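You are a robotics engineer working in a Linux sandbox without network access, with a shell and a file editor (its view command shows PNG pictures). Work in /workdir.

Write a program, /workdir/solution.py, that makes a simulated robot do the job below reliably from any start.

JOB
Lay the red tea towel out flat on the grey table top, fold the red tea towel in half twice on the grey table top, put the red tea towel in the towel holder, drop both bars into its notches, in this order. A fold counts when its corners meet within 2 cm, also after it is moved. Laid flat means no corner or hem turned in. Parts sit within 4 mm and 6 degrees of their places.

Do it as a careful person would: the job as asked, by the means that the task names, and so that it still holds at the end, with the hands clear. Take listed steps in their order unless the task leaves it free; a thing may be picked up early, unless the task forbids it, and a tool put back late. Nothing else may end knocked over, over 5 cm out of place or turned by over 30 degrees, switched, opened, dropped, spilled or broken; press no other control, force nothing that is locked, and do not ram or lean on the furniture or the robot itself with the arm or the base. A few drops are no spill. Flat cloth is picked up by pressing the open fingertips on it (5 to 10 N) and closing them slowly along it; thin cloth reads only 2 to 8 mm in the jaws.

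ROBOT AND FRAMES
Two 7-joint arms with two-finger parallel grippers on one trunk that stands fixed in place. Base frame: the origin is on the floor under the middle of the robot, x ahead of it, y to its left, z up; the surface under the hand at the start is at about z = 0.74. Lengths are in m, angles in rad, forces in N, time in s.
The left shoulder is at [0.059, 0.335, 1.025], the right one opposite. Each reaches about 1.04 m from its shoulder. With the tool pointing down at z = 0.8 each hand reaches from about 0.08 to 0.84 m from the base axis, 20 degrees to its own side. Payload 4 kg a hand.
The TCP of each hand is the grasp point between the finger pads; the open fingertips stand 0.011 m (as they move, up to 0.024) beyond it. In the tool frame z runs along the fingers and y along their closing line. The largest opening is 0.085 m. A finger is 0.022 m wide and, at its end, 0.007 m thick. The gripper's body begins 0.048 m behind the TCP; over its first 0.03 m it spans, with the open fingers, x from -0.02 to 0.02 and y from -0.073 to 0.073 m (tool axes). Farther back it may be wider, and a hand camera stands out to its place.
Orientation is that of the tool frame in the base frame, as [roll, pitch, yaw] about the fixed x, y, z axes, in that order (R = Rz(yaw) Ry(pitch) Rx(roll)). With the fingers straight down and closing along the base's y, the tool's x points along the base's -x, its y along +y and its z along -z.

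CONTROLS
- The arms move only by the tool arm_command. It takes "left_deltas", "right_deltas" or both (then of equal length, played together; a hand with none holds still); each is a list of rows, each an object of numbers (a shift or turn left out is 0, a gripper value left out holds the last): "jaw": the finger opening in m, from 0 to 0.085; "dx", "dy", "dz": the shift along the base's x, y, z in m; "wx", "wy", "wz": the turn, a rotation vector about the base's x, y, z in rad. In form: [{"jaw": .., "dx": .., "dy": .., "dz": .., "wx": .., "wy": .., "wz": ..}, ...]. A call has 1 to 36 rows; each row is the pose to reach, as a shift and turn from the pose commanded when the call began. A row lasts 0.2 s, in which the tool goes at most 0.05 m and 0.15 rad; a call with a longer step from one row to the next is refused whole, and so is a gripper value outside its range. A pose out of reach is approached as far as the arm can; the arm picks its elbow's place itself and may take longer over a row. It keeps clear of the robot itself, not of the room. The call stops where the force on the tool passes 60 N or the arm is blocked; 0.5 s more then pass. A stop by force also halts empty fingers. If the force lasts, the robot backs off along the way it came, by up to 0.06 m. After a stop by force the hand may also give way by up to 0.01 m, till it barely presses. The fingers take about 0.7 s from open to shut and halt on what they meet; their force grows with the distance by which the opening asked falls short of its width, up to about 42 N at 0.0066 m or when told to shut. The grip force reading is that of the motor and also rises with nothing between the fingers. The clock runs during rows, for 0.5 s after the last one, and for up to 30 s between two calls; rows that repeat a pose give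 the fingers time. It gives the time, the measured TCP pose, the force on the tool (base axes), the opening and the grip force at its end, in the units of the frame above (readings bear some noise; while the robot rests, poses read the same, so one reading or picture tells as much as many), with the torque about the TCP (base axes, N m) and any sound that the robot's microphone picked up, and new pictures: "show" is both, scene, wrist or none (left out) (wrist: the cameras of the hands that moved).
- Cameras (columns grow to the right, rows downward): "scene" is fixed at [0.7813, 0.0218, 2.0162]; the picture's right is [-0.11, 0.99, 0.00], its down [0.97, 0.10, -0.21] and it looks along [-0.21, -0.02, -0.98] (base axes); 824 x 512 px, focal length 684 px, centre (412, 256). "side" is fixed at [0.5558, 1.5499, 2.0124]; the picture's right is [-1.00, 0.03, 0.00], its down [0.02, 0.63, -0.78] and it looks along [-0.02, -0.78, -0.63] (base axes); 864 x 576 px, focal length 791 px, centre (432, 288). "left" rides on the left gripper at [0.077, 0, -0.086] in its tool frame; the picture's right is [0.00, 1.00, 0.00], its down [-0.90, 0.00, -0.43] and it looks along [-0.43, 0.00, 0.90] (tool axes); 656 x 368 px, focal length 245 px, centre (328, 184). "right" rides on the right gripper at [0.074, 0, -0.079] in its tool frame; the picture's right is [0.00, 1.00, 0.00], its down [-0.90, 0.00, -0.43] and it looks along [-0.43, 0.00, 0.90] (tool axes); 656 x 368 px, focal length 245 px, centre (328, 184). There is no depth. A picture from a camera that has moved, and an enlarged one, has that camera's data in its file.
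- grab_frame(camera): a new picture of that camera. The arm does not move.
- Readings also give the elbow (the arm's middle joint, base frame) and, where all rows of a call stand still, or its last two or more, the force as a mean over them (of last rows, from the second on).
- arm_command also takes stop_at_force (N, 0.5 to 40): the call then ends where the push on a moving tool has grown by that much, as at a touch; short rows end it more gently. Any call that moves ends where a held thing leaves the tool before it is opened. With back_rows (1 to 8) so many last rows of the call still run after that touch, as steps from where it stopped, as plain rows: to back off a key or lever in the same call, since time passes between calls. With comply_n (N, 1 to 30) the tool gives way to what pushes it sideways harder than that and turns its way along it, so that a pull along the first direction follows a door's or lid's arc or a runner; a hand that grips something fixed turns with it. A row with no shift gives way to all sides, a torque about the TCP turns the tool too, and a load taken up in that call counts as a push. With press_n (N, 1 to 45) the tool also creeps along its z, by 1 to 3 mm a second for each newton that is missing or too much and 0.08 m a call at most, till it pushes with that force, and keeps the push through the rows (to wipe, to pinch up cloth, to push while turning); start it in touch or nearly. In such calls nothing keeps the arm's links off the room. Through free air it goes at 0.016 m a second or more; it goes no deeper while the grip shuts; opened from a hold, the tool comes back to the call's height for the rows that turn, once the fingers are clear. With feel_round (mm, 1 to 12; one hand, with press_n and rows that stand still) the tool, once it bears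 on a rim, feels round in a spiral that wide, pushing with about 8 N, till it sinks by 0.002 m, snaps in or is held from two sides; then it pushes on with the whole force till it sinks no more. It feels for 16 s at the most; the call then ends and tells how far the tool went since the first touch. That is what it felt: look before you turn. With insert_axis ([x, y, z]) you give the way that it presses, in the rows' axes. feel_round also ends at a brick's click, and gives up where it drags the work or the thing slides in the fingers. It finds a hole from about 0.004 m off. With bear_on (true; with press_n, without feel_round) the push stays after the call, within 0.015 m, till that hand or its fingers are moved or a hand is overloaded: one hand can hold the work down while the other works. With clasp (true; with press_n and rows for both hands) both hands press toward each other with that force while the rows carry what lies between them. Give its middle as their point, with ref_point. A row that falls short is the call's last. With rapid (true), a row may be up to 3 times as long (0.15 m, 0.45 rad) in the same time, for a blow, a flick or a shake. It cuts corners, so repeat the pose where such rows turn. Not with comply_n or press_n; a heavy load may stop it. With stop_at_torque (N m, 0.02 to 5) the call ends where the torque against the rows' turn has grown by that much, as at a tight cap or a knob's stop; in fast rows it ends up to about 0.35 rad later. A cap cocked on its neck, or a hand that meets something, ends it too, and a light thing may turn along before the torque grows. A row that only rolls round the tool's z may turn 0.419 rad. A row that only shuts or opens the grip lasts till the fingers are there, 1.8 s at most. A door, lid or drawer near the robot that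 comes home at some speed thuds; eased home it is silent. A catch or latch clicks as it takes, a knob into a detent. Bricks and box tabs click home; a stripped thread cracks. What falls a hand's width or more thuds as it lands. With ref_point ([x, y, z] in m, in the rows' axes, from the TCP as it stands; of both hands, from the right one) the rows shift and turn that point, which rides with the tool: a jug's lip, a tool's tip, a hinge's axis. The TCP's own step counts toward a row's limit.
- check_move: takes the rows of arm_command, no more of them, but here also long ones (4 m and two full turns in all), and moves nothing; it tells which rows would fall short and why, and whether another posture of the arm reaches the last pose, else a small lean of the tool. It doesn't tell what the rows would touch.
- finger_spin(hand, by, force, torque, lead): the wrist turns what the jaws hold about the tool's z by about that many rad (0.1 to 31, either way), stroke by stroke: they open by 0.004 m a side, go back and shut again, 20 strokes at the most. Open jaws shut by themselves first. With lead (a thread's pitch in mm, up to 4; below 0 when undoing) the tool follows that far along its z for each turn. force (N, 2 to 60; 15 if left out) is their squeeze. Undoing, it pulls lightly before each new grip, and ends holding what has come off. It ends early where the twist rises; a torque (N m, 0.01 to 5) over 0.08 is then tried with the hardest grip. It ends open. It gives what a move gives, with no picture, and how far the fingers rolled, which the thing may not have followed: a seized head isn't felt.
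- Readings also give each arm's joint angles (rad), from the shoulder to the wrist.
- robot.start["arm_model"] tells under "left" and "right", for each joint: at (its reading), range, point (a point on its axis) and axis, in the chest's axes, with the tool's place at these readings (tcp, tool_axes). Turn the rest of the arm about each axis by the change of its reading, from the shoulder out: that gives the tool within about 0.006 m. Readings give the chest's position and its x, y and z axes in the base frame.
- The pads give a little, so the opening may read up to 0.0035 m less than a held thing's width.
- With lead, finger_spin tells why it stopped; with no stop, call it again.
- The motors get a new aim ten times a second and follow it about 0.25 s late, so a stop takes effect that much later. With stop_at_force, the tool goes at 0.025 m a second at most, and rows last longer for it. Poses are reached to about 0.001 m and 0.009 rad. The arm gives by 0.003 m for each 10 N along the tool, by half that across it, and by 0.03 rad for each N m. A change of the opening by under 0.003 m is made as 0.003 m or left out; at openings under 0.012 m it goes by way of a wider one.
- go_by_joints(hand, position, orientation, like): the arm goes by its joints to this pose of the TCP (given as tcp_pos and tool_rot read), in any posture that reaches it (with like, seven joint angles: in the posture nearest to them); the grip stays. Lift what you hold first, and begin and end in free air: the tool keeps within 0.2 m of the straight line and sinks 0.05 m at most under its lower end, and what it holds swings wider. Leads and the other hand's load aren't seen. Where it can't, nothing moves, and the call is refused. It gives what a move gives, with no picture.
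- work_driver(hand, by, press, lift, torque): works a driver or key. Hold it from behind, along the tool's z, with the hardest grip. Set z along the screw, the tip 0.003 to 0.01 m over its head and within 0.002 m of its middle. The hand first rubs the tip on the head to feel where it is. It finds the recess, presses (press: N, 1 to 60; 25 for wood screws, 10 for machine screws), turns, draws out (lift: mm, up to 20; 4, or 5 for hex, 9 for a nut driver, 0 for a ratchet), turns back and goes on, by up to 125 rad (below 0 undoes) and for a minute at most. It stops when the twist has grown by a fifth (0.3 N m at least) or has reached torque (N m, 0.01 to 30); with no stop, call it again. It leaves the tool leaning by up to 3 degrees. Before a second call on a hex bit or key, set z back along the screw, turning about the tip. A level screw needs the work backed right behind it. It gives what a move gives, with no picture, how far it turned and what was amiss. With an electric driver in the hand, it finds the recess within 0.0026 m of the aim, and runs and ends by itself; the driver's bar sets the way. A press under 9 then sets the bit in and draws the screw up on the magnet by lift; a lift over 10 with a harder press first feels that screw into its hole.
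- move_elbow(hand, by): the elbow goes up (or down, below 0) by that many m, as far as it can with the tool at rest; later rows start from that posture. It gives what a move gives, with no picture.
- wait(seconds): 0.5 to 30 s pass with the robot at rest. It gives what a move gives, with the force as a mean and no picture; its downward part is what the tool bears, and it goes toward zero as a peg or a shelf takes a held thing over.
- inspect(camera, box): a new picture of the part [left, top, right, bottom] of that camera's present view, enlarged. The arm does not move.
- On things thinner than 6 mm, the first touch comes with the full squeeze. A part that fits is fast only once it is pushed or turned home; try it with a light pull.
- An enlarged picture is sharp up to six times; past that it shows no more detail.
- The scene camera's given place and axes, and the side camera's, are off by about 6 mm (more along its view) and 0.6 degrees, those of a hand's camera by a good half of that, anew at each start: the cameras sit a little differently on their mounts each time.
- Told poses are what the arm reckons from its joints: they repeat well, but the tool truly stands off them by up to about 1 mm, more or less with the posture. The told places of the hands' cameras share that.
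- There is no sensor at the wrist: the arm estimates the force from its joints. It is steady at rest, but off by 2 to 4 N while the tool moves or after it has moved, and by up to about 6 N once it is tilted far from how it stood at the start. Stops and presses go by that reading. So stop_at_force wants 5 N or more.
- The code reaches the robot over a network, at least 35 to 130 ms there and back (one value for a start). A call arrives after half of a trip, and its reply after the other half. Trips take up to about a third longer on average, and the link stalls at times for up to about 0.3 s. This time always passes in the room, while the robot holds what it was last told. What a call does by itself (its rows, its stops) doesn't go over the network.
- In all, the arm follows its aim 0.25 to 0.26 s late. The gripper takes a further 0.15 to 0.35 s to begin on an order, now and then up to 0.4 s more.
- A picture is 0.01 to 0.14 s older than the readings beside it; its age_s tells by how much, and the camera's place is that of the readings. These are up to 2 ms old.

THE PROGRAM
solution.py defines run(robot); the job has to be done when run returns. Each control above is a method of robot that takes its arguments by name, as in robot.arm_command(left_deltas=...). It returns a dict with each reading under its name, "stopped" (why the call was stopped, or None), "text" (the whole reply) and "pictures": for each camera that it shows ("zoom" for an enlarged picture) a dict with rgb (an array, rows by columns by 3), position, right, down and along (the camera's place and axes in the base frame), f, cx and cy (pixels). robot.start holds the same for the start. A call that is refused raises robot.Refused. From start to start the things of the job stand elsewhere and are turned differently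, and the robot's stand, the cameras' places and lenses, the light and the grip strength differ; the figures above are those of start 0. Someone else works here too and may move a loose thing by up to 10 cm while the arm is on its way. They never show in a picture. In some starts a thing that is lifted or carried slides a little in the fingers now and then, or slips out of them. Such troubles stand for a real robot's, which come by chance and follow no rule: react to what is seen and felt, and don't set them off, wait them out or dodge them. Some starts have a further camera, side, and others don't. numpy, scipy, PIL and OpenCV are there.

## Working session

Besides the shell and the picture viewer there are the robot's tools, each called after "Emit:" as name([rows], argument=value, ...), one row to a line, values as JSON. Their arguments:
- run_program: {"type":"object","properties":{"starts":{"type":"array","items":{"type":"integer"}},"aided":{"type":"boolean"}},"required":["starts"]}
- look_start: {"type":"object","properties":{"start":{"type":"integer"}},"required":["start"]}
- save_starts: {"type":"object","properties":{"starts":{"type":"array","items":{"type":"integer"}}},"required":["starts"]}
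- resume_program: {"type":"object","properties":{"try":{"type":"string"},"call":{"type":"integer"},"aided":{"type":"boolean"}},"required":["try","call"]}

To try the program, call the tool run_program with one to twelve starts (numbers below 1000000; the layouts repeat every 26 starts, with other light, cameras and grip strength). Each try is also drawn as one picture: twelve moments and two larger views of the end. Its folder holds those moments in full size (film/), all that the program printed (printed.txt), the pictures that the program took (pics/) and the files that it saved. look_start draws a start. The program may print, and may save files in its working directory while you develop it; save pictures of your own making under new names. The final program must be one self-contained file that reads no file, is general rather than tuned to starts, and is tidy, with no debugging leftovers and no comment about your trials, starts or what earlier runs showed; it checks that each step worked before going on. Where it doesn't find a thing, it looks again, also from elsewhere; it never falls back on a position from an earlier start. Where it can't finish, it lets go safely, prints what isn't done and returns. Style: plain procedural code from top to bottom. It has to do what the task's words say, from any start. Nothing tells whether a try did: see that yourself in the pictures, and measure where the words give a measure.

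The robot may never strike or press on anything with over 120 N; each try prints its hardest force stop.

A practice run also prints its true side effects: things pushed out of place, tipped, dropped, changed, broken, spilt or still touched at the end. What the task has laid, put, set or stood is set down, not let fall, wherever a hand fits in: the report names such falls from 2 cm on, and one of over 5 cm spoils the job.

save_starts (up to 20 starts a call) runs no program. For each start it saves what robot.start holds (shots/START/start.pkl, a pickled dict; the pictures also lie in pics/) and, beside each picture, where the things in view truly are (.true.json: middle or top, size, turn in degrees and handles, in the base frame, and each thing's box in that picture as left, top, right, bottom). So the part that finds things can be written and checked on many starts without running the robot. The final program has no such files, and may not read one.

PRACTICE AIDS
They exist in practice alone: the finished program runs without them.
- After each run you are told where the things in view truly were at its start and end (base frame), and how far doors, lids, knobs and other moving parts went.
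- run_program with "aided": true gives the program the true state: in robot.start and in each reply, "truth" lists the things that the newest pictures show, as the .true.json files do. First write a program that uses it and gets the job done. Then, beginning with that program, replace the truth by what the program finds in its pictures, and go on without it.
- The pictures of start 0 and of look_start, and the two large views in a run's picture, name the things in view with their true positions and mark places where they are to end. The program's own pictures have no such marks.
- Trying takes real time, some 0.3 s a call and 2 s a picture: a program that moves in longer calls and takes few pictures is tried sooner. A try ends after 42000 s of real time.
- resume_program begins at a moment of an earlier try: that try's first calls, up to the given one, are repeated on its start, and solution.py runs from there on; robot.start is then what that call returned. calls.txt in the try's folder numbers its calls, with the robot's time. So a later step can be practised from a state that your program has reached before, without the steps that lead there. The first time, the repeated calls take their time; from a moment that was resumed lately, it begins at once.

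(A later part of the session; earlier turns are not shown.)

```bash
cd /workdir && cat cloth.py
```

```text
# ---------------------------------------------------------------- handling cloth

def finger_short(jaw):
    """How far the open fingertips stay behind the place of the shut ones."""
    return 0.013 * (jaw / 0.085) ** 2.3


def level_lean(hand, xy, yaw, most=0.5):
    """A lean about the closing line that reaches xy, so that both fingertips meet the table together."""
    return reach_lean(hand, at(xy, 0.0), way=along(yaw), most=most)


def side_yaw(hand):
    """The yaw at which the hand's camera stands toward the other hand."""
    return math.pi - SIDE[hand] * math.pi / 2


def zone_view(pics, height=0.002):
    table = S["table"]
    return cloth_view(pics, np.array([table["near"] - 0.03, table["middle"] - 0.42]), np.array([table["far"], table["left"] + 0.03]), height)


def survey_pictures(x=None):
    """Looks at the free part of the table with both hands' cameras."""
    table = S["table"]
    x = table["front"] + 0.13 if x is None else x
    return list(look({h: {**over(h, np.array([x, table["middle"] + SIDE[h] * 0.16]), side_yaw(h), 0.47), "jaw": 0.085} for h in HANDS}).values())


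def survey():
    pics = survey_pictures()
    view = zone_view(pics)
    show("survey", view, find_tips(view) if view else (), pics=pics); st("survey")
    if view is None:
        raise Retry("the towel is not seen")
    return {**view, "pics": pics}


def tip_again(view, tip):
    """The tip as a closer view shows it: the like tip nearest to it, or else the outline's end in its direction."""
    tips = [t for t in find_tips(view) if norm(t["point"] - tip["point"]) < 0.035 and t["inward"] @ tip["inward"] > 0.5]
    if tips:
        return min(tips, key=lambda t: norm(t["point"] - tip["point"]))
    offsets = view["outline"] - tip["point"]
    close = view["free"] & (np.linalg.norm(offsets, axis=1) < 0.06)
    index = np.argmin(offsets @ tip["inward"] + 0.3 * np.abs(offsets @ across(tip["inward"])) + ~close)
    return {**tip, "point": view["outline"][index]} if close.any() else None


def corner_again(view, corner):
    """The corner as a closer view shows it."""
    tips = [t for t in find_tips(view) if t["clean"]] + [corner_toward(view, -corner["inward"])]
    return next((t for t in tips if t and norm(t["point"] - corner["point"]) < 0.03), corner if off_outline(view, corner["point"]) < corner["blunt"] + 0.008 else None)


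def close_look(aims, find):
    """Looks closely at a tip with each hand, (tip, yaw) for each, and gives the tips as they are found from there."""
    pics = look({h: {**over(h, t["point"] + 0.02 * t["inward"], yaw, 0.225, 0.24), "jaw": 0.07} for h, (t, yaw) in aims.items()})
    found = {}
    for hand, (tip, _) in aims.items():
        view = cloth_view([pics[hand]], tip["point"] - 0.14, tip["point"] + 0.14)
        found[hand] = view and find(view, tip)
        show("close" + hand[0], view, marks=[tip["point"]] + ([found[hand]["point"]] if found[hand] else []), pics=[pics[hand]])
        if not found[hand]:
            raise Retry("the towel is not where it was")
    return found


def find_mount(pics, xy):
    """The shift and turn of a hand's camera at which its pictures of the spread towel round xy agree best."""
    x, y = np.meshgrid(*(np.arange(c - 0.18, c + 0.18, 0.003) for c in xy), indexing="ij")
    grid = np.stack([x, y, np.full_like(x, TOP + 0.002)], -1)
    doubt, fix = np.array([0.004, 0.004, 0.012, 0.006, 0.006, 0.006]), np.zeros(6)

    def misfit(fix, blur, shown=None):
        rgb, seen = map(np.array, zip(*(sample(remounted(pic, fix * doubt), grid) for pic in pics)))
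        shown = ndimage.binary_erosion(seen, np.ones((1, 4 * blur + 1, 4 * blur + 1))) if shown is None else shown
        red = ndimage.gaussian_filter(np.log((rgb[..., 0] + 6) / (rgb[..., 1] + 6)), (0, blur, blur))
        return (red - (red * shown).sum(0) / np.maximum(shown.sum(0), 1))[shown], shown

    for blur in (4, 4, 4, 3, 3, 2, 2, 1, 1, 1, 1):
        error, shown = misfit(fix, blur)
        slopes = np.array([(misfit(fix + 0.1 * step, blur, shown)[0] - error) / 0.1 for step in np.eye(6)])
        weighted = slopes / (error.var() + error ** 2) / (60 * blur ** 2)
        fix = fix - np.linalg.solve(weighted @ slopes.T + np.eye(6), weighted @ error + fix)
    log("mount", (fix * doubt).round(4).tolist(), float(error.std()))
    return fix * doubt if np.abs(fix).max() < 4 else np.zeros(6)


def calibrate(view):
    """Finds how the hands' cameras sit on their mounts, from pictures of the spread towel at several yaws and heights."""
    spots = {h: view["middle"] + [0.0, SIDE[h] * 0.16] for h in HANDS}
    shots = [look({h: over(h, spots[h], side_yaw(h) + SIDE[h] * by, height, 0.2) for h in HANDS})
             for by, height in ((0.0, 0.26), (math.pi / 2, 0.3), (math.pi, 0.26), (math.pi, 0.44), (math.pi / 2, 0.44))]
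    pickle.dump((shots, view["pics"], spots), open("calib.pkl", "wb"))
    S["mount"] = {h: find_mount([shot[h] for shot in shots] + [pic], spots[h]) for h, pic in zip(HANDS, view["pics"])}
    S["calibrated"] = True


def edge_from(view, origin, way, band=0.03):
    """How far the outline lies from origin along way."""
    line = view["outline"] - origin
    far = line @ way
    far = far[(np.abs(line @ across(way)) < band) & (far > 0)]
    return float(np.median(far)) if len(far) else 0.0


def outline_box(view, way):
    """The rectangle that fits the outline, its length about along way, and how far the outline falls short of it or spills over it."""
    angle = math.radians(cv2.minAreaRect(view["outline"].astype(np.float32))[2])
    way, middle = along(heading(way) + wrap(angle - heading(way), math.pi / 2)), view["middle"]
    for _ in range(3):
        ahead, behind = (edge_from(view, middle, s * way, 0.06) for s in (1, -1))
        length, middle = ahead + behind, middle + way * (ahead - behind) / 2
        cuts = [middle + s * way * 0.33 * length for s in (1, -1)]
        sides = np.array([[edge_from(view, cut, s * across(way), 0.12 * length) for s in (1, -1)] for cut in cuts])
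        cuts = [cut + across(way) * (left - right) / 2 for cut, (left, right) in zip(cuts, sides)]
        middle, way, breadth = np.mean(cuts, 0), unit(cuts[0] - cuts[1]), sides.sum() / 2
    own = (view["outline"] - middle) @ np.array([way, across(way)]).T
    out = np.max(np.abs(own) - [length / 2, breadth / 2], axis=1)
    blunt = [np.min(np.linalg.norm(own - [u * length / 2, v * breadth / 2], axis=1)) for u in (-1, 1) for v in (-1, 1)]
    box = {"view": view, "middle": middle, "way": way, "length": length, "breadth": breadth, "short": max(-out.min(), 0.7 * max(blunt)), "spill": out.max()}
    log("box", middle, round(math.degrees(heading(way)), 1), *(round(float(box[k]), 4) for k in ("length", "breadth", "short", "spill")), np.array(blunt), np.ptp(own, axis=0), "free", float(view["free"].mean()))
    return box


def measure(view, height):
    """Looks at both ends of the spread towel from close above; gives the rectangle that fits it."""
    box = outline_box(view, [0.0, 1.0])
    by = heading(box["way"]) - math.pi / 2
    pics = look({h: over(h, box["middle"] + SIDE[h] * box["way"] * 0.2, side_yaw(h) + by, 0.27, 0.2) for h in HANDS})
    pics = view["pics"] + list(pics.values())
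    view = zone_view(pics, height)
    if view is None:
        raise Retry("the towel is not where it was")
    show("measure", view, pics=pics); log("gaps", gaps())
    return outline_box(view, box["way"])


def pinch(jobs):
    """Takes the cloth's edge: the inner finger stays pressed on the cloth, and the outer one comes in from just off it.

    A job is (edge, inward, depth, yaw)."""
    goals, ways = {}, {}
    for hand, (edge, inward, depth, yaw) in jobs.items():
        closing, gap = across(along(yaw)) * np.sign(across(along(yaw)) @ inward), depth + 0.012
        xy = edge + depth * inward - closing * gap / 2
        lean = reach_lean(hand, at(xy, 0.0), way=along(yaw), most=0.75)
        lean = reach_lean(hand, at(xy, 0.0)) if lean is None else lean
        if lean is None:
            raise Retry("the towel is out of reach")
        low = 0.007 - finger_short(gap) + 0.011 * math.sin(norm(lean))
        goals[hand] = [{"tip": at(xy, 0.06), "yaw": yaw, "lean": lean, "jaw": gap}, {"tip": at(xy, 0.018)}, {"tip": at(xy, low)}]
        ways[hand] = np.r_[closing * gap / 2, 0.0]
    move(goals, speed=0.18)
    parts = np.r_[np.ones(4), np.linspace(1, 0, 8), 0.0]
    play({h: [{**S[h], "jaw": S[h]["jaw"] * k, "tip": S[h]["tip"] + (1 - k) * way} for k in parts] for h, way in ways.items()}, press_n=7)
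    st("shut")
    return all(width(hand) > FIRM for hand in jobs)


def lifts(hands):
    """Lifts what the hands have pinched a little; if one has no firm hold, they set it down again and let go."""
    spots = {h: S[h]["tip"] for h in hands}
    if all(width(hand) > FIRM for hand in hands):
        try:
            move({h: {"tip": at(spots[h], 0.075)} for h in hands}, speed=0.13, hold=1)
        except Retry as why:
            log("   lift:", str(why)[:70], [width(h) for h in hands])
        if all(holds(hand) for hand in hands):
            return True
        move({h: {"tip": at(spots[h], 0.012)} for h in hands}, speed=0.13)
    log("weak")
    let_go(hands)
    return False


def check_hold(*hands):
    for hand in hands:
        if not holds(hand):
            raise Retry("the %s hand is empty" % hand)


def let_go(hands=HANDS, jaw=0.04):
    """Opens the hands where they are and lifts them clear."""
    move({h: [{"jaw": jaw}, {}, {}, {}, {"tip": at(S[h]["tip"], max(0.1, S[h]["tip"][2] - TOP))}] for h in hands})


def put_down():
    """Draws whatever cloth still hangs from the hands well onto the table, and lets go."""
    hands = [h for h in HANDS if holds(h) and S[h]["tip"][2] > TOP + 0.05]
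    if len(hands) == 1:
        hand, table = hands[0], S["table"]
        move({OTHER[hand]: [{"jaw": 0.04}, {"tip": S[OTHER[hand]]["tip"] + [0.0, -SIDE[hand] * 0.1, 0.08]}, park(OTHER[hand], table["middle"])]})
        move({hand: [{"tip": at([table["front"] + x, table["middle"]], z), "lean": (0.0, 0.0)} for x, z in ((0.1, 0.55), (0.2, 0.2), (0.3, 0.04))]})
    elif hands:
        shift = at([S["table"]["front"] + 0.25, S["table"]["middle"]], 0.04) - (S["left"]["tip"] + S["right"]["tip"]) / 2
        move({h: [{"tip": S[h]["tip"] + shift * [0.5, 1.0, 0.0]}, {"tip": S[h]["tip"] + shift}] for h in HANDS})
    let_go()


def recover():
    """Puts down what is held; arms that have got into an awkward posture first go back to the one they began in."""
    for _ in range(2):
        try:
            put_down()
            if all(abs(joints_of(hand)[2]) < 1.3 for hand in HANDS):
                return
        except Retry as why:
            log("   recover:", str(why)[:70])
        go_home()


def pull_taut(most):
    """Draws the hands apart along y until the cloth pulls; gives the span."""
    span = abs(S["left"]["tip"][1] - S["right"]["tip"][1])
    if most > span:
        move({h: {"tip": S[h]["tip"] + [0.0, SIDE[h] * (most - span) / 2, 0.0]} for h in HANDS}, speed=0.025, stop_at_force=5)
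    check_hold(*HANDS)
    return norm(tip_of("left") - tip_of("right"))


def pair(x, height, span, y=None, **more):
    """Goals for two hands that hold a line along y."""
    y = S["table"]["middle"] if y is None else y
    return {h: {"tip": at([x, y + SIDE[h] * span / 2], height), **more} for h in HANDS}


def together(*pairs):
    return {h: [p[h] for p in pairs] for h in HANDS}


def tip_yaw(hand, tip):
    """The yaw that pinches a tip so that the cloth will face the other hand at yaw pi, and how far reach turns it aside."""
    middle = heading(at(tip["point"], 0.0) - SHOULDER[hand]) + math.pi
    for by in sorted(np.arange(-3.1, 3.11, 0.1), key=abs):
        yaw = middle + wrap(heading(tip["inward"]) - SIDE[hand] * math.pi / 2 + by - middle)
        if abs(yaw - middle) < math.pi - 0.25 and level_lean(hand, tip["point"], yaw) is not None:
            return yaw, abs(by)
    return middle, math.pi


def take_tip(hand, tip):
    """Pinches a tip of the towel along its middle line."""
    for depth in (0.04, 0.046, 0.052):
        tip = close_look({hand: (tip, tip_yaw(hand, tip)[0])}, tip_again)[hand]
        pinch({hand: (tip["point"], tip["inward"], depth, tip_yaw(hand, tip)[0])})
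        if lifts([hand]):
            return
    raise Retry("a tip of the towel cannot be pinched")


def park(hand, y):
    """The goal where a hand waits while the other one works round y."""
    y = SIDE[hand] * max(SIDE[hand] * y + 0.33, 0.1)
    return {"tip": at([S["table"]["front"] + 0.02, y], 0.25), "lean": (0.0, 0.0), "yaw": math.pi}


def draw_in(span, length, end, low=0.01, y=None):
    """Lets the held cloth hang beyond the table's near edge and draws it in over that edge, until the hands are at x = end."""
    near = S["table"]["near"]
    legs = [pair(x, z, span, y) for x, z in ((near - 0.04, length + 0.04), (near - 0.04, max(0.08, length - 0.13)), (near + 0.04, 0.065),
                                               (min(near + 0.13, end - 0.03), max(low, 0.028)), (end - 0.01, max(low, 0.016)), (end, low))]
    for leg in legs:
        for hand in HANDS:
            leg[hand]["lean"] = (0.0, 0.0)
    move(together(*legs[:2]), speed=0.2); st("over")
    check_hold(*HANDS)
    move(together(*legs[2:]), speed=0.17)
    check_hold(*HANDS); st("laid")


def free_end(pic, held):
    """The tip of a strip of towel that lies farthest from where it is held; None if the picture does not show that end."""
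    view = zone_view([pic])
    if view is None:
        return None
    tips = find_tips(view)
    show("strip", view, tips, pics=[pic])
    far = np.linalg.norm(view["outline"] - held, axis=1) * (view["outline"][:, 0] < held[0])
    tips = [t for t in tips if t["point"][0] < held[0] and norm(t["point"] - held) > far.max() - 0.05]
    if not tips and view["free"][(far.argmax() + np.arange(-12, 13)) % len(far)].all():
        tips = [tip_at(view, far.argmax())]
    return max(tips, key=lambda t: norm(t["point"] - held) + 0.04 * t["clean"], default=None)


def take_lowest(holder):
    """Hangs the towel from one hand, draws it in over the table's edge and takes its free end with the other hand."""
    near, middle = S["table"]["near"], S["table"]["middle"]
    taker, side = OTHER[holder], SIDE[holder]
    y = np.clip(0.0, middle - 0.15, middle + 0.15)
    move({holder: [{"tip": at(S[holder]["tip"], 0.2), "lean": (0.0, 0.0)}, {"tip": at([near + 0.12, y], 0.6), "yaw": side_yaw(holder)}],
          taker: park(taker, y)})
    check_hold(holder); st("hang")
    move({holder: [{"tip": at([max(near - 0.07, 0.19), y], height)} for height in (0.6, 0.4)]}, speed=0.2); st("over")
    spot = np.array([near + 0.12, y + side * 0.03])
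    reply = move({holder: [{"tip": at([near + 0.1, y + side * 0.03], 0.3)}, {"tip": at([near + 0.43, y + side * 0.15], 0.3)}, {}],
                  taker: [{}, {"yaw": side_yaw(holder), "jaw": 0.06}, over(taker, spot, side_yaw(holder), 0.307)]}, speed=0.2, show="wrist")
    check_hold(holder); st("strip")
    tip = free_end(reply["pictures"][taker], S[holder]["tip"][:2])
    if tip is None:
        tip = free_end(look({taker: {**over(taker, spot + [0.08, 0.0], side_yaw(taker), 0.307), "jaw": 0.085}})[taker], S[holder]["tip"][:2])
    if tip is None:
        raise Retry("the towel's free end is not seen")
    take_tip(taker, tip)


def stretch(height, slack, most):
    """Raises both hands with the cloth between them and pulls it taut; gives the span."""
    hang = pair(S["table"]["near"] + 0.08, height, slack, lean=(0.0, 0.0), yaw=math.pi)
    move(hang)
    return pull_taut(most) - 0.007


def lay_diagonal():
    """Lays the towel down doubled along the line between the hands. Gives the span, and the hand at which the upper layer's long hem ends."""
    table = S["table"]
    span = stretch(0.33, 0.4, 0.6)
    log("diagonal span", span); st("taut")
    end = max(table["near"] + 0.33, 0.62)
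    draw_in(span, 0.29, end, 0.045, table["middle"] + 0.015)
    pics = [grab(hand) for hand in HANDS]
    view = zone_view(pics)
    spots = [np.array([end - x, table["middle"] + 0.015 + y]) for x in (0.06, 0.1) for y in (-0.1, -0.05, 0.0, 0.05, 0.1)]
    twist = sum(weave_match(view, spot, [0.0, 1.0]) for spot in spots) if view else 0j
    show("twist", view, marks=spots, pics=pics); log("twist", twist)
    return span, "left" if twist.imag < 0 else "right"


def hand_over(hand):
    """Sets one hand's end of the towel down and lifts that hand."""
    move({hand: {"tip": at(S[hand]["tip"][:2] - [0.0, SIDE[hand] * 0.025], 0.014)}}, speed=0.1)
    let_go([hand])


def take_peak(hand):
    """Takes the corner of the upper layer that lies on this hand's side; False if no flat corner is there."""
    held = S[OTHER[hand]]["tip"][:2]
    spot = held + [-0.26, SIDE[hand] * 0.39]
    yaw = side_yaw(OTHER[hand])
    pic = look({hand: {**over(hand, spot, yaw, 0.357), "jaw": 0.07}})[hand]
    view = zone_view([pic])
    tips = find_tips(view) if view else []
    show("peak", view, tips, pics=[pic])
    tips = [t for t in tips if norm(t["point"] - spot) < 0.1 and t["angle"] < 2.0 and t["weave"] > 0.3]
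    if tips:
        take_tip(hand, max(tips, key=lambda t: norm(t["point"] - held)))
    return bool(tips)


def open_out(view, tried):
    """Finds a diagonal by letting the towel hang, goes on from there to a long hem, and lays the towel down from that."""
    def merit(choice):
        hand, tip = choice
        return (0.5 * tip["clean"] + tip["plain"] - tip["bulk"] + 4 * norm(tip["point"] - view["middle"]) + 1.5 * tip["point"][0]
                - 0.7 * tip_yaw(hand, tip)[1] - norm(tip["point"] - SHOULDER[hand][:2]) - sum(norm(tip["point"] - p) < 0.04 for p in tried))

    tips = find_tips(view) or [tip_at(view, np.argmax(view["outline"] @ along(a))) for a in range(6)]
    holder, tip = max(((h, t) for h in HANDS for t in tips), key=merit)
    tried.append(tip["point"])
    move({OTHER[holder]: park(OTHER[holder], tip["point"][1])})
    take_tip(holder, tip)
    for _ in range(4):
        take_lowest(holder)
        span, keeper = lay_diagonal()
        diagonal = span > math.hypot(LONG, SHORT) - (0.05 if keeper == holder else 0.1)
        holder = keeper if diagonal else OTHER[holder]
        hand_over(OTHER[holder])
        if diagonal and take_peak(OTHER[holder]):
            span = stretch(0.39, 0.38, LONG)
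            log("hem span", span); st("taut")
            draw_in(span, SHORT, S["table"]["front"] + SHORT - 0.015, 0.014)
            break
    let_go()


def hem_corners(view, side):
    """The corners of the near (side -1) or far (side 1) long hem, by hand; None if no such hem lies about along y."""
    ends = {h: corner_toward(view, np.array([side, SIDE[h]])) for h in HANDS}
    if all(ends.values()):
        left, right = (ends[h]["point"] for h in HANDS)
        straight = all(off_outline(view, p) < 0.045 for p in np.linspace(left, right, 12))
        if straight and unit(left - right)[1] > 0.75 and LONG - 0.06 < norm(left - right) < LONG + 0.025:
            return ends
    return None


def lay_from_hem(ends, deeper):
    """Takes the near hem by its corners, lets the towel hang from it, and draws it in over the table's edge."""
    way = unit(ends["left"]["point"] - ends["right"]["point"])
    yaws = {h: side_yaw(h) + heading(way) - math.pi / 2 for h in HANDS}
    ends = close_look({h: (ends[h], yaws[h]) for h in HANDS}, corner_again)
    pinch({h: (ends[h]["point"] - SIDE[h] * 0.014 * way, -across(way), 0.033 + deeper, yaws[h]) for h in HANDS})
    if not lifts(HANDS):
        return False
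    span = norm(S["left"]["tip"] - S["right"]["tip"])
    move({h: {**goal, "yaw": side_yaw(h)} for h, goal in pair(S["table"]["near"] + 0.08, SHORT + 0.04, span - 0.004, lean=(0.0, 0.0)).items()})
    check_hold(*HANDS)
    draw_in(span - 0.002, SHORT, S["table"]["front"] + SHORT - 0.02, 0.008)
    move({h: [{"jaw": 0.04, "tip": S[h]["tip"] + [0.018, 0.0, 0.0]}, {}, {}, {}, {"tip": S[h]["tip"] + [0.055, 0.0, 0.0]}] for h in HANDS}, speed=0.08)
    let_go()
    return True


def fingertip(hand, xy, height):
    """The goal at which the nearly shut fingers end so high over the table."""
    lean = reach_lean(hand, at(xy, 0.0))
    if lean is None:
        raise Retry("the towel is out of reach")
    return {"tip": at(xy, height + 0.011 * math.sin(norm(lean))), "yaw": math.pi, "lean": lean, "jaw": 0.006}


def smooth(hand, strokes, middle):
    """Holds the towel's middle down with the other hand and strokes outward over its edge, to open what is turned in."""
    holder, spot = OTHER[hand], middle - [0.0, SIDE[hand] * 0.03]
    move({holder: [fingertip(holder, spot, 0.15), fingertip(holder, spot, 0.15), fingertip(holder, spot, 0.02), fingertip(holder, spot, 0.006)],
          hand: [fingertip(hand, strokes[0][0] + [0.0, SIDE[hand] * 0.06], 0.15), fingertip(hand, strokes[0][0], 0.06)]}, speed=0.2)
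    play({holder: [S[holder]] * 5}, press_n=8, bear_on=True); st("pinned")
    for start, end in strokes:
        move({hand: [fingertip(hand, xy, height) for xy, height in ((start, 0.05), (start, 0.012), (start, GLIDE), (end, GLIDE), (end, 0.05))]}, speed=0.12); st("stroked")
    move({h: {"tip": at(S[h]["tip"], 0.15)} for h in HANDS})


def strokes_for(view, hems, whole):
    """The strokes (start, end) for each hand: over the turned-in corners of these hems, or over both whole short hems."""
    strokes = {}
    for hand in HANDS:
        corners = [hem[hand] for hem in hems if hem]
        strokes[hand] = [(c["point"] + 0.075 * c["inward"], c["point"] - 0.015 * c["inward"]) for c in corners if not c["clean"]]
        if whole and len(corners) == 2:
            far, near = (c["point"] for c in corners)
            outward = SIDE[hand] * across(unit(far - near))
            strokes[hand] += [(p - 0.065 * outward, p + 0.05 * outward) for p in (far + (near - far) * k for k in (0.05, 0.24, 0.5, 0.76, 0.95))]
    return {hand: lines for hand, lines in strokes.items() if lines}


def is_flat(box):
    hems = [hem_corners(box["view"], side) for side in (1, -1)]
    log("blunt", [[round(c["blunt"], 4) for c in hem.values()] for hem in hems if hem])
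    return (box["length"] > LONG - 0.016 and box["breadth"] > SHORT + 0.003 and max(box["short"], box["spill"]) < 0.0115
            and all(hem and all(corner["clean"] for corner in hem.values()) for hem in hems))


def lay_flat():
    """Works on the towel until it lies flat with its long hems along y; gives the rectangle that fits it."""
    lays, misses, tried, settled, smoothed = 0, 0, [], False, False
    while time_left():
        try:
            view = survey()
            spread, near = view["area"] / (LONG * SHORT), hem_corners(view, -1)
            log("spread", spread)
            if spread > 0.8 and not S["calibrated"]:
                calibrate(view)
            elif not near or spread < (0.8 if lays else 0.62) or misses == 3 or lays == 6:
                lays, misses, settled, smoothed = 0, 0, False, False
                open_out(view, tried)
            elif settled and spread > 0.97 and is_flat(box := measure(view, 0.002)):
                return box
            else:
                box, far = outline_box(view, [0.0, 1.0]), hem_corners(view, 1)
                hems = [far, near] if lays and box["breadth"] > SHORT else [near]
                strokes = {} if smoothed else strokes_for(view, hems, lays > 2 or box["length"] < LONG - 0.022)
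                log("hems", [[round(c["blunt"], 4) for c in hem.values()] for hem in hems if hem], "strokes", {h: len(v) for h, v in strokes.items()})
                for hand, lines in strokes.items():
                    smooth(hand, lines, view["middle"])
                smoothed = bool(strokes)
                if not strokes:
                    settled = lays > 2 or (lays > 0 and spread > 0.98)
                    lays, misses = (lays + 1, 0) if lay_from_hem(near, 0.004 * misses) else (lays, misses + 1)
        except Retry as why:
            log("again:", why)
            misses = min(misses + 1, 3)
            recover()
    raise Trouble("the towel does not lie flat")
```

```bash
cd /workdir && cat fold.py
```

```text
# ---------------------------------------------------------------- folding

def pinch_ridge(spots, closing, gap, base=0.0):
    """Presses both fingertips of each hand on the cloth and shuts them evenly, so that a ridge rises at its spot."""
    goals = {}
    for hand, xy in spots.items():
        yaw = pick_yaw(hand, at(xy, 0.0), closing, near=side_yaw(hand))
        lean = level_lean(hand, xy, yaw)
        if lean is None:
            raise Retry("the towel is out of reach")
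        low = 0.008 - finger_short(gap) + 0.011 * math.sin(norm(lean))
        goals[hand] = [{"tip": at(xy, base + height), "yaw": yaw, "lean": lean, "jaw": gap} for height in (0.06, 0.02, low)]
    move(goals, speed=0.18)
    play({h: [{**S[h], "jaw": gap * k} for k in [1.0] * 6 + list(np.linspace(1, 0, 8)[1:]) + [0.0]] for h in spots}, press_n=8)
    st("shut")


def strip_y():
    """Where along y the doubled towel is laid: as near the robot's middle as the table, the holder and the bars allow."""
    return np.clip(-0.1, S["table"]["right"] + LONG / 2 + 0.03, S["table"]["left"] - LONG / 2 - 0.04)


def first_fold(box):
    """Lifts the flat towel by its long middle line, so that it hangs doubled, and draws it in over the table's edge."""
    middle, way, table = box["middle"], box["way"], S["table"]
    for inset, gap in ((0.016, 0.034), (0.022, 0.04), (0.016, 0.03)):
        pinch_ridge({h: middle + SIDE[h] * way * (box["length"] / 2 - inset) for h in HANDS}, across(way), gap)
        if lifts(HANDS):
            break
    else:
        raise Retry("the towel's middle cannot be pinched")
    span, y = norm(S["left"]["tip"] - S["right"]["tip"]), strip_y()
    move({h: {**goal, "yaw": side_yaw(h)} for h, goal in pair(middle[0], 0.21, span - 0.006, y).items()}, speed=0.15); st("hang")
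    check_hold(*HANDS)
    draw_in(span - 0.003, SHORT / 2, table["front"] + SHORT / 2 - 0.01, 0.01, y)
    let_go(jaw=0.014)


def corner_near(view, guess, u, v):
    """The corner of the outline near guess whose two edges face along u and v."""
    if view is not None:
        inside = guess - 0.045 * u - 0.025 * v
        inside = inside + u * (edge_from(view, inside, u, 0.008) - 0.022)
        corner = inside + 0.022 * u + v * edge_from(view, inside, v, 0.01)
        if norm(corner - guess) < 0.03:
            return corner
    raise Retry("the towel is not where it was")


def corners_of(box):
    """The outline's corners: those behind along the box's way, then those ahead, each with the one on its left first."""
    sides = [(end * box["way"], side * across(box["way"])) for end in (-1, 1) for side in (1, -1)]
    return np.array([corner_near(box["view"], box["middle"] + (u * box["length"] + v * box["breadth"]) / 2, u, v) for u, v in sides])


def take_end(corner, way):
    """Pinches the right end of the first fold with the right hand; gives how far from the fold's edge it holds."""
    out, yaw = -across(way), heading(way) + math.pi
    for depth in (0.024, 0.03, 0.036):
        pic = look({"right": {**over("right", corner + END_INSET * way, yaw, 0.24, 0.2), "jaw": 0.06}, "left": park("left", corner[1] + LONG / 2)})["right"]
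        view = cloth_view([pic], corner - 0.13, corner + 0.13, 0.006)
        log("corner", corner, corner_near(view, corner, -way, out)); show("fold", view, pics=[pic])
        corner = corner_near(view, corner, -way, out)
        pinch({"right": (corner + END_INSET * way, -out, depth, yaw)})
        if lifts(["right"]):
            return depth
    raise Retry("the doubled towel is not firmly held")


def take_flap(way, hem_length):
    """Swings the held end over like a door, so that its loose corners hang free, and takes those by their faces with the left hand."""
    out, start = -across(way), S["right"]["tip"][:2]
    legs = [{"tip": at(start + ahead * way - back * out, height), "yaw": heading(way) + math.pi - angle, "lean": lean * way} for ahead, back, height, angle, lean in SWING]
    sag = 0.285 + 0.455 * (reach_lean("right", legs[-1]["tip"], legs[-1]["lean"]) @ way)
    corner = legs[-1]["tip"] + np.r_[hem_length * math.sin(sag) * way - 0.008 * out, -hem_length * math.cos(sag)]
    hem, inward, fingers = (np.r_[-math.sin(a) * way, math.cos(a)] for a in (sag - 0.12, sag - 0.12 + math.pi / 2, 0.5 + math.pi / 2))
    grip = {"yaw": heading(way) + 0.35, "lean": (0.5 - math.pi / 2) * way, "jaw": 0.085}
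    move({"right": legs[:3]}, speed=0.15)
    middle = corner + 0.08 * hem + 0.012 * np.r_[out, 0.0]
    move({"right": legs[3:], "left": [{}, {**grip, "tip": middle - 0.1 * fingers}]}, speed=0.15, hold=1); krel("flap", corner); snaps("flap")
    for depth in (0.03, 0.042):
        check_hold("right")
        move({"left": [{"tip": middle + depth * inward - 0.075 * fingers, "jaw": 0.085}, {"tip": middle + depth * inward}]}, speed=0.12, hold=1); krel("in", corner); snaps("in")
        move({"left": [{"jaw": 0.03}, {}, {"tip": corner + P["off"] * hem + depth * inward}]}, speed=0.08); krel("down", corner)
        move({"left": [{"jaw": 0.0}, {}]}); krel("K", corner); st("K"); snaps("K")
        if width("left") > FIRM:
            return depth
        move({"left": [{"jaw": 0.085}, {}, {}]})
    raise Retry("the hanging corners are not firmly held")


def held_depth(pic, planned):
    """How far the hem lies behind the left hand's fingertips, as the right hand's camera sees it."""
    x, z = np.meshgrid(np.arange(0.014, 0.032, 0.001), np.arange(0.0, 0.06, 0.0005))
    axes, rgb = tool_pose("left")[1], np.asarray(pic["rgb"], np.float32)
    tinted = {**pic, "rgb": np.dstack(tints(rgb, np.ones(rgb.shape[:2], bool)))}
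    tint, shown = sample(tinted, tip_of("left") + x[..., None] * axes[:, 0] - z[..., None] * axes[:, 2])
    red, yellow, light = np.moveaxis(tint, -1, 0)
    bare = ndimage.binary_opening((red < np.where(light < -0.9, 0.4, 0.1)) | (yellow > 0.6 * red + 0.06), np.ones((4, 1))) & shown
    depths = z[bare.argmax(0), 0][bare.any(0) & (bare.argmax(0) > 12)]
    log("depths", depths, (tc()[2:] - tip_of("left")) @ axes if "truth" in S else "")
    return float(np.median(depths)) + 0.002 if len(depths) > 6 else planned


def second_fold(strip):
    """Carries the right end of the doubled towel over in both hands and lays it on the left end; gives the middle of the stack."""
    way, out = strip["way"], -across(strip["way"])
    near_right, far_right, near_left, far_left = corners_of(strip)
    pinched = take_end(far_right, way)
    breadth = (far_right - near_right) @ out
    depth = take_flap(way, breadth - pinched + 0.005)

    def goals(short, heights, tilt, roll=0.0):
        right = at(far_left - (pinched - 0.002) * out - (END_INSET + short) * way, heights[0])
        left = at(near_left + (0.02 + P["off"] - 0.012 * math.cos(roll)) * out - (depth + short) * way, heights[1])
        return {"right": {"tip": right, "yaw": heading(way), "lean": reach_lean("right", right, min(0.3, 2 * short) * way, way if short > 0.1 else None)},
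                "left": {"tip": left, "yaw": heading(way) + math.pi / 2 + roll, "lean": 0.17 * out - tilt * way}}

    if P["down"]:
        move(together(goals(0.2, (0.2, 0.19), 0.7, -1.4), goals(0.31, (0.15, 0.14), 0.55, -P["down"])), speed=0.15, hold=1); st("curl"); kin()
        check_hold(*HANDS)
        pics = look(together(goals(0.22, (0.18, 0.18), 0.55, -P["down"] / 2), goals(0.13, (0.145, 0.16), 0.55))); st("level"); kin()
    else:
        pics = look(goals(0.13, (0.145, 0.16), 0.55)); st("level"); kin()
    check_hold(*HANDS)
    view = cloth_view([pics["left"]], near_left - [0.06, 0.08], np.minimum(near_left + [0.13, 0.06], [2.0, S["table"]["left"]]), 0.008)
    shift = corner_near(view, near_left, way, -out) - near_left
    show("level", view, marks=[near_left, near_left + shift], pics=list(pics.values())); keep("levelr", pics["right"]["rgb"])
    near_left, far_left, depth = near_left + shift, far_left + shift, held_depth(pics["right"], depth)
    log("shift", shift, near_left, "depth", depth)
    move(together(*(goals(short - P["over"], heights, tilt) for short, heights, tilt in LANDING)), speed=0.1); st("landed"); kin()
    check_hold(*HANDS)
    left, right, ahead, aside = S["left"]["tip"], S["right"]["tip"], np.r_[way, 0.0], np.r_[out, 0.0]
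    move({"left": [{}, {}, {"jaw": 0.022, "tip": left + 0.006 * UP}, {}, {}, {}, {"tip": left + 0.04 * ahead + 0.012 * UP}, {"tip": at(left + 0.06 * ahead, 0.1)}, park("left", near_left[1] - 0.1)],
          "right": [{"jaw": 0.012, "tip": right + 0.002 * aside + 0.001 * UP}, {}, {}, {}, {}, {}, {"tip": at(right + 0.002 * aside, 0.05)}, {"tip": at(right - 0.03 * ahead, 0.12)}]})
    st("free")
    return (near_left + far_left) / 2 - way * strip["length"] / 4


def see_stack(hand, middle, way, base=0.0):
    """Looks at the twice folded towel from above; gives the rectangle that fits it."""
    for _ in range(4):
        pic = look({hand: {**over(hand, middle, math.pi + wrap(heading(way) - math.pi / 2, math.pi), 0.32, 0.2), "jaw": 0.085}})[hand]
        view = cloth_view([pic], middle - 0.3, middle + 0.3, base + 0.008)
        if view is None:
            break
        show("stack", view, pics=[pic]); log("gaps", gaps())
        if view["free"].all() and norm(view["middle"] - middle) < 0.04:
            return outline_box(view, way)
        middle = view["middle"]
    raise Retry("the folded towel is not seen whole")


def check_shape(box, length, breadth, slack, what):
    """Makes sure that the outline is a rectangle of about that size, as it is only when the layers lie on each other."""
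    sides(box, length, breadth, what)
    if max(abs(box["length"] - length), abs(box["breadth"] - breadth), box["short"] - 0.003, box["spill"] - 0.002) > slack:
        raise Retry("the corners of the %s do not meet" % what)


def trail(hold, course, end, down):
    """Points (xy, course) on which to lead the towel, like a trailer, until it lies straight along down behind end."""
    axle, path = hold - 0.17 * along(course), []
    while not path or (end - hold) @ along(down) > 0.0025 and len(path) < 250:
        wish = down - math.atan((axle - end) @ across(along(down)) / 0.18)
        hold = hold + 0.005 * along(course + np.clip(3 * wrap(wish - course), -0.6, 0.6))
        course += wrap(heading(hold - axle) - course)
        axle = hold - 0.17 * along(course)
        path.append((hold, course))
    return path[::-6][::-1]


def into_holder(box):
    """Takes the folded towel by the middle of its second fold and leads it over the holder's side wall, its open end trailing."""
    way, holder = box["way"], S["holder"]
    down = holder[2] - math.pi / 2
    edge = box["middle"] + way * edge_from(box["view"], box["middle"], way, 0.015)
    if not pinch({"right": (edge, -way, P["carry"], heading(way) + 1.5 * math.pi)}):
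        raise Retry("the folded towel is not firmly held")
    jw("right", "carry")
    end = holder[:2] + along(down) * (box["length"] / 2 - 0.02)
    goals = []
    for i, (xy, course) in enumerate(trail(S["right"]["tip"][:2], heading(way), end, down)):
        height = min(0.03 * (i + 1.5), np.interp(norm(end - xy), [0.0, 0.03, 0.12, 0.2], [0.024, 0.035, 0.065, 0.07]))
        goals.append({"tip": at(xy, height), "yaw": course + 1.5 * math.pi, "lean": (0.0, 0.0)})
    for part in (goals[:2], goals[2:]):
        if part:
            move({"right": part}, speed=0.12); st("carry"); log("gaps", gaps())
        check_hold("right")
    let_go(["right"], jaw=0.03)


def check_in_holder(length, breadth):
    """Makes sure that the towel lies inside the holder's walls, folded as it was."""
    holder = S["holder"]
    box = see_stack("right", holder[:2], along(holder[2] - math.pi / 2), 0.008); st("in")
    own = (box["view"]["outline"] - holder[:2]) @ np.array([along(holder[2]), across(along(holder[2]))]).T
    if np.any(np.abs(own) > HOLDER / 2 - 0.008):
        raise Retry("the towel does not lie inside the holder")
    check_shape(box, length, breadth, P["slack3"], "towel in the holder")


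def fetch_back():
    """Lifts the towel out of the holder or off its wall, if it lies there, and puts it on the free part of the table."""
    for _ in range(4):
        holder, _ = see_holder()
        pic = look({"right": over("right", holder[:2] + [0.0, 0.1], math.pi, 0.44, 0.22)})["right"]
        view = cloth_view([pic], holder[:2] - 0.3, holder[:2] + [0.3, 0.55], 0.015)
        show("fetch", view)
        if view is None:
            return
        cells = np.argwhere(view["mask"][::4, ::4]) * 4
        points, depth = cells * view["cell"] + view["low"], ndimage.distance_transform_edt(view["mask"])[tuple(cells.T)] * view["cell"]
        beyond = np.max(np.abs((points - holder[:2]) @ np.array([along(holder[2]), across(along(holder[2]))]).T) - HOLDER / 2, axis=1)
        if beyond.min() > 0.0:
            return
        best = np.argmax(np.minimum(depth, 0.03) + np.minimum(np.abs(beyond), 0.06))
        move({"left": park("left", S["table"]["middle"])})
        pinch_ridge({"right": points[best]}, [0.0, 1.0], 0.05, 0.016 if beyond[best] < 0 else 0.006)
        if holds("right"):
            move({"right": {"tip": at(points[best], 0.55)}}, speed=0.15)
        put_down()
```

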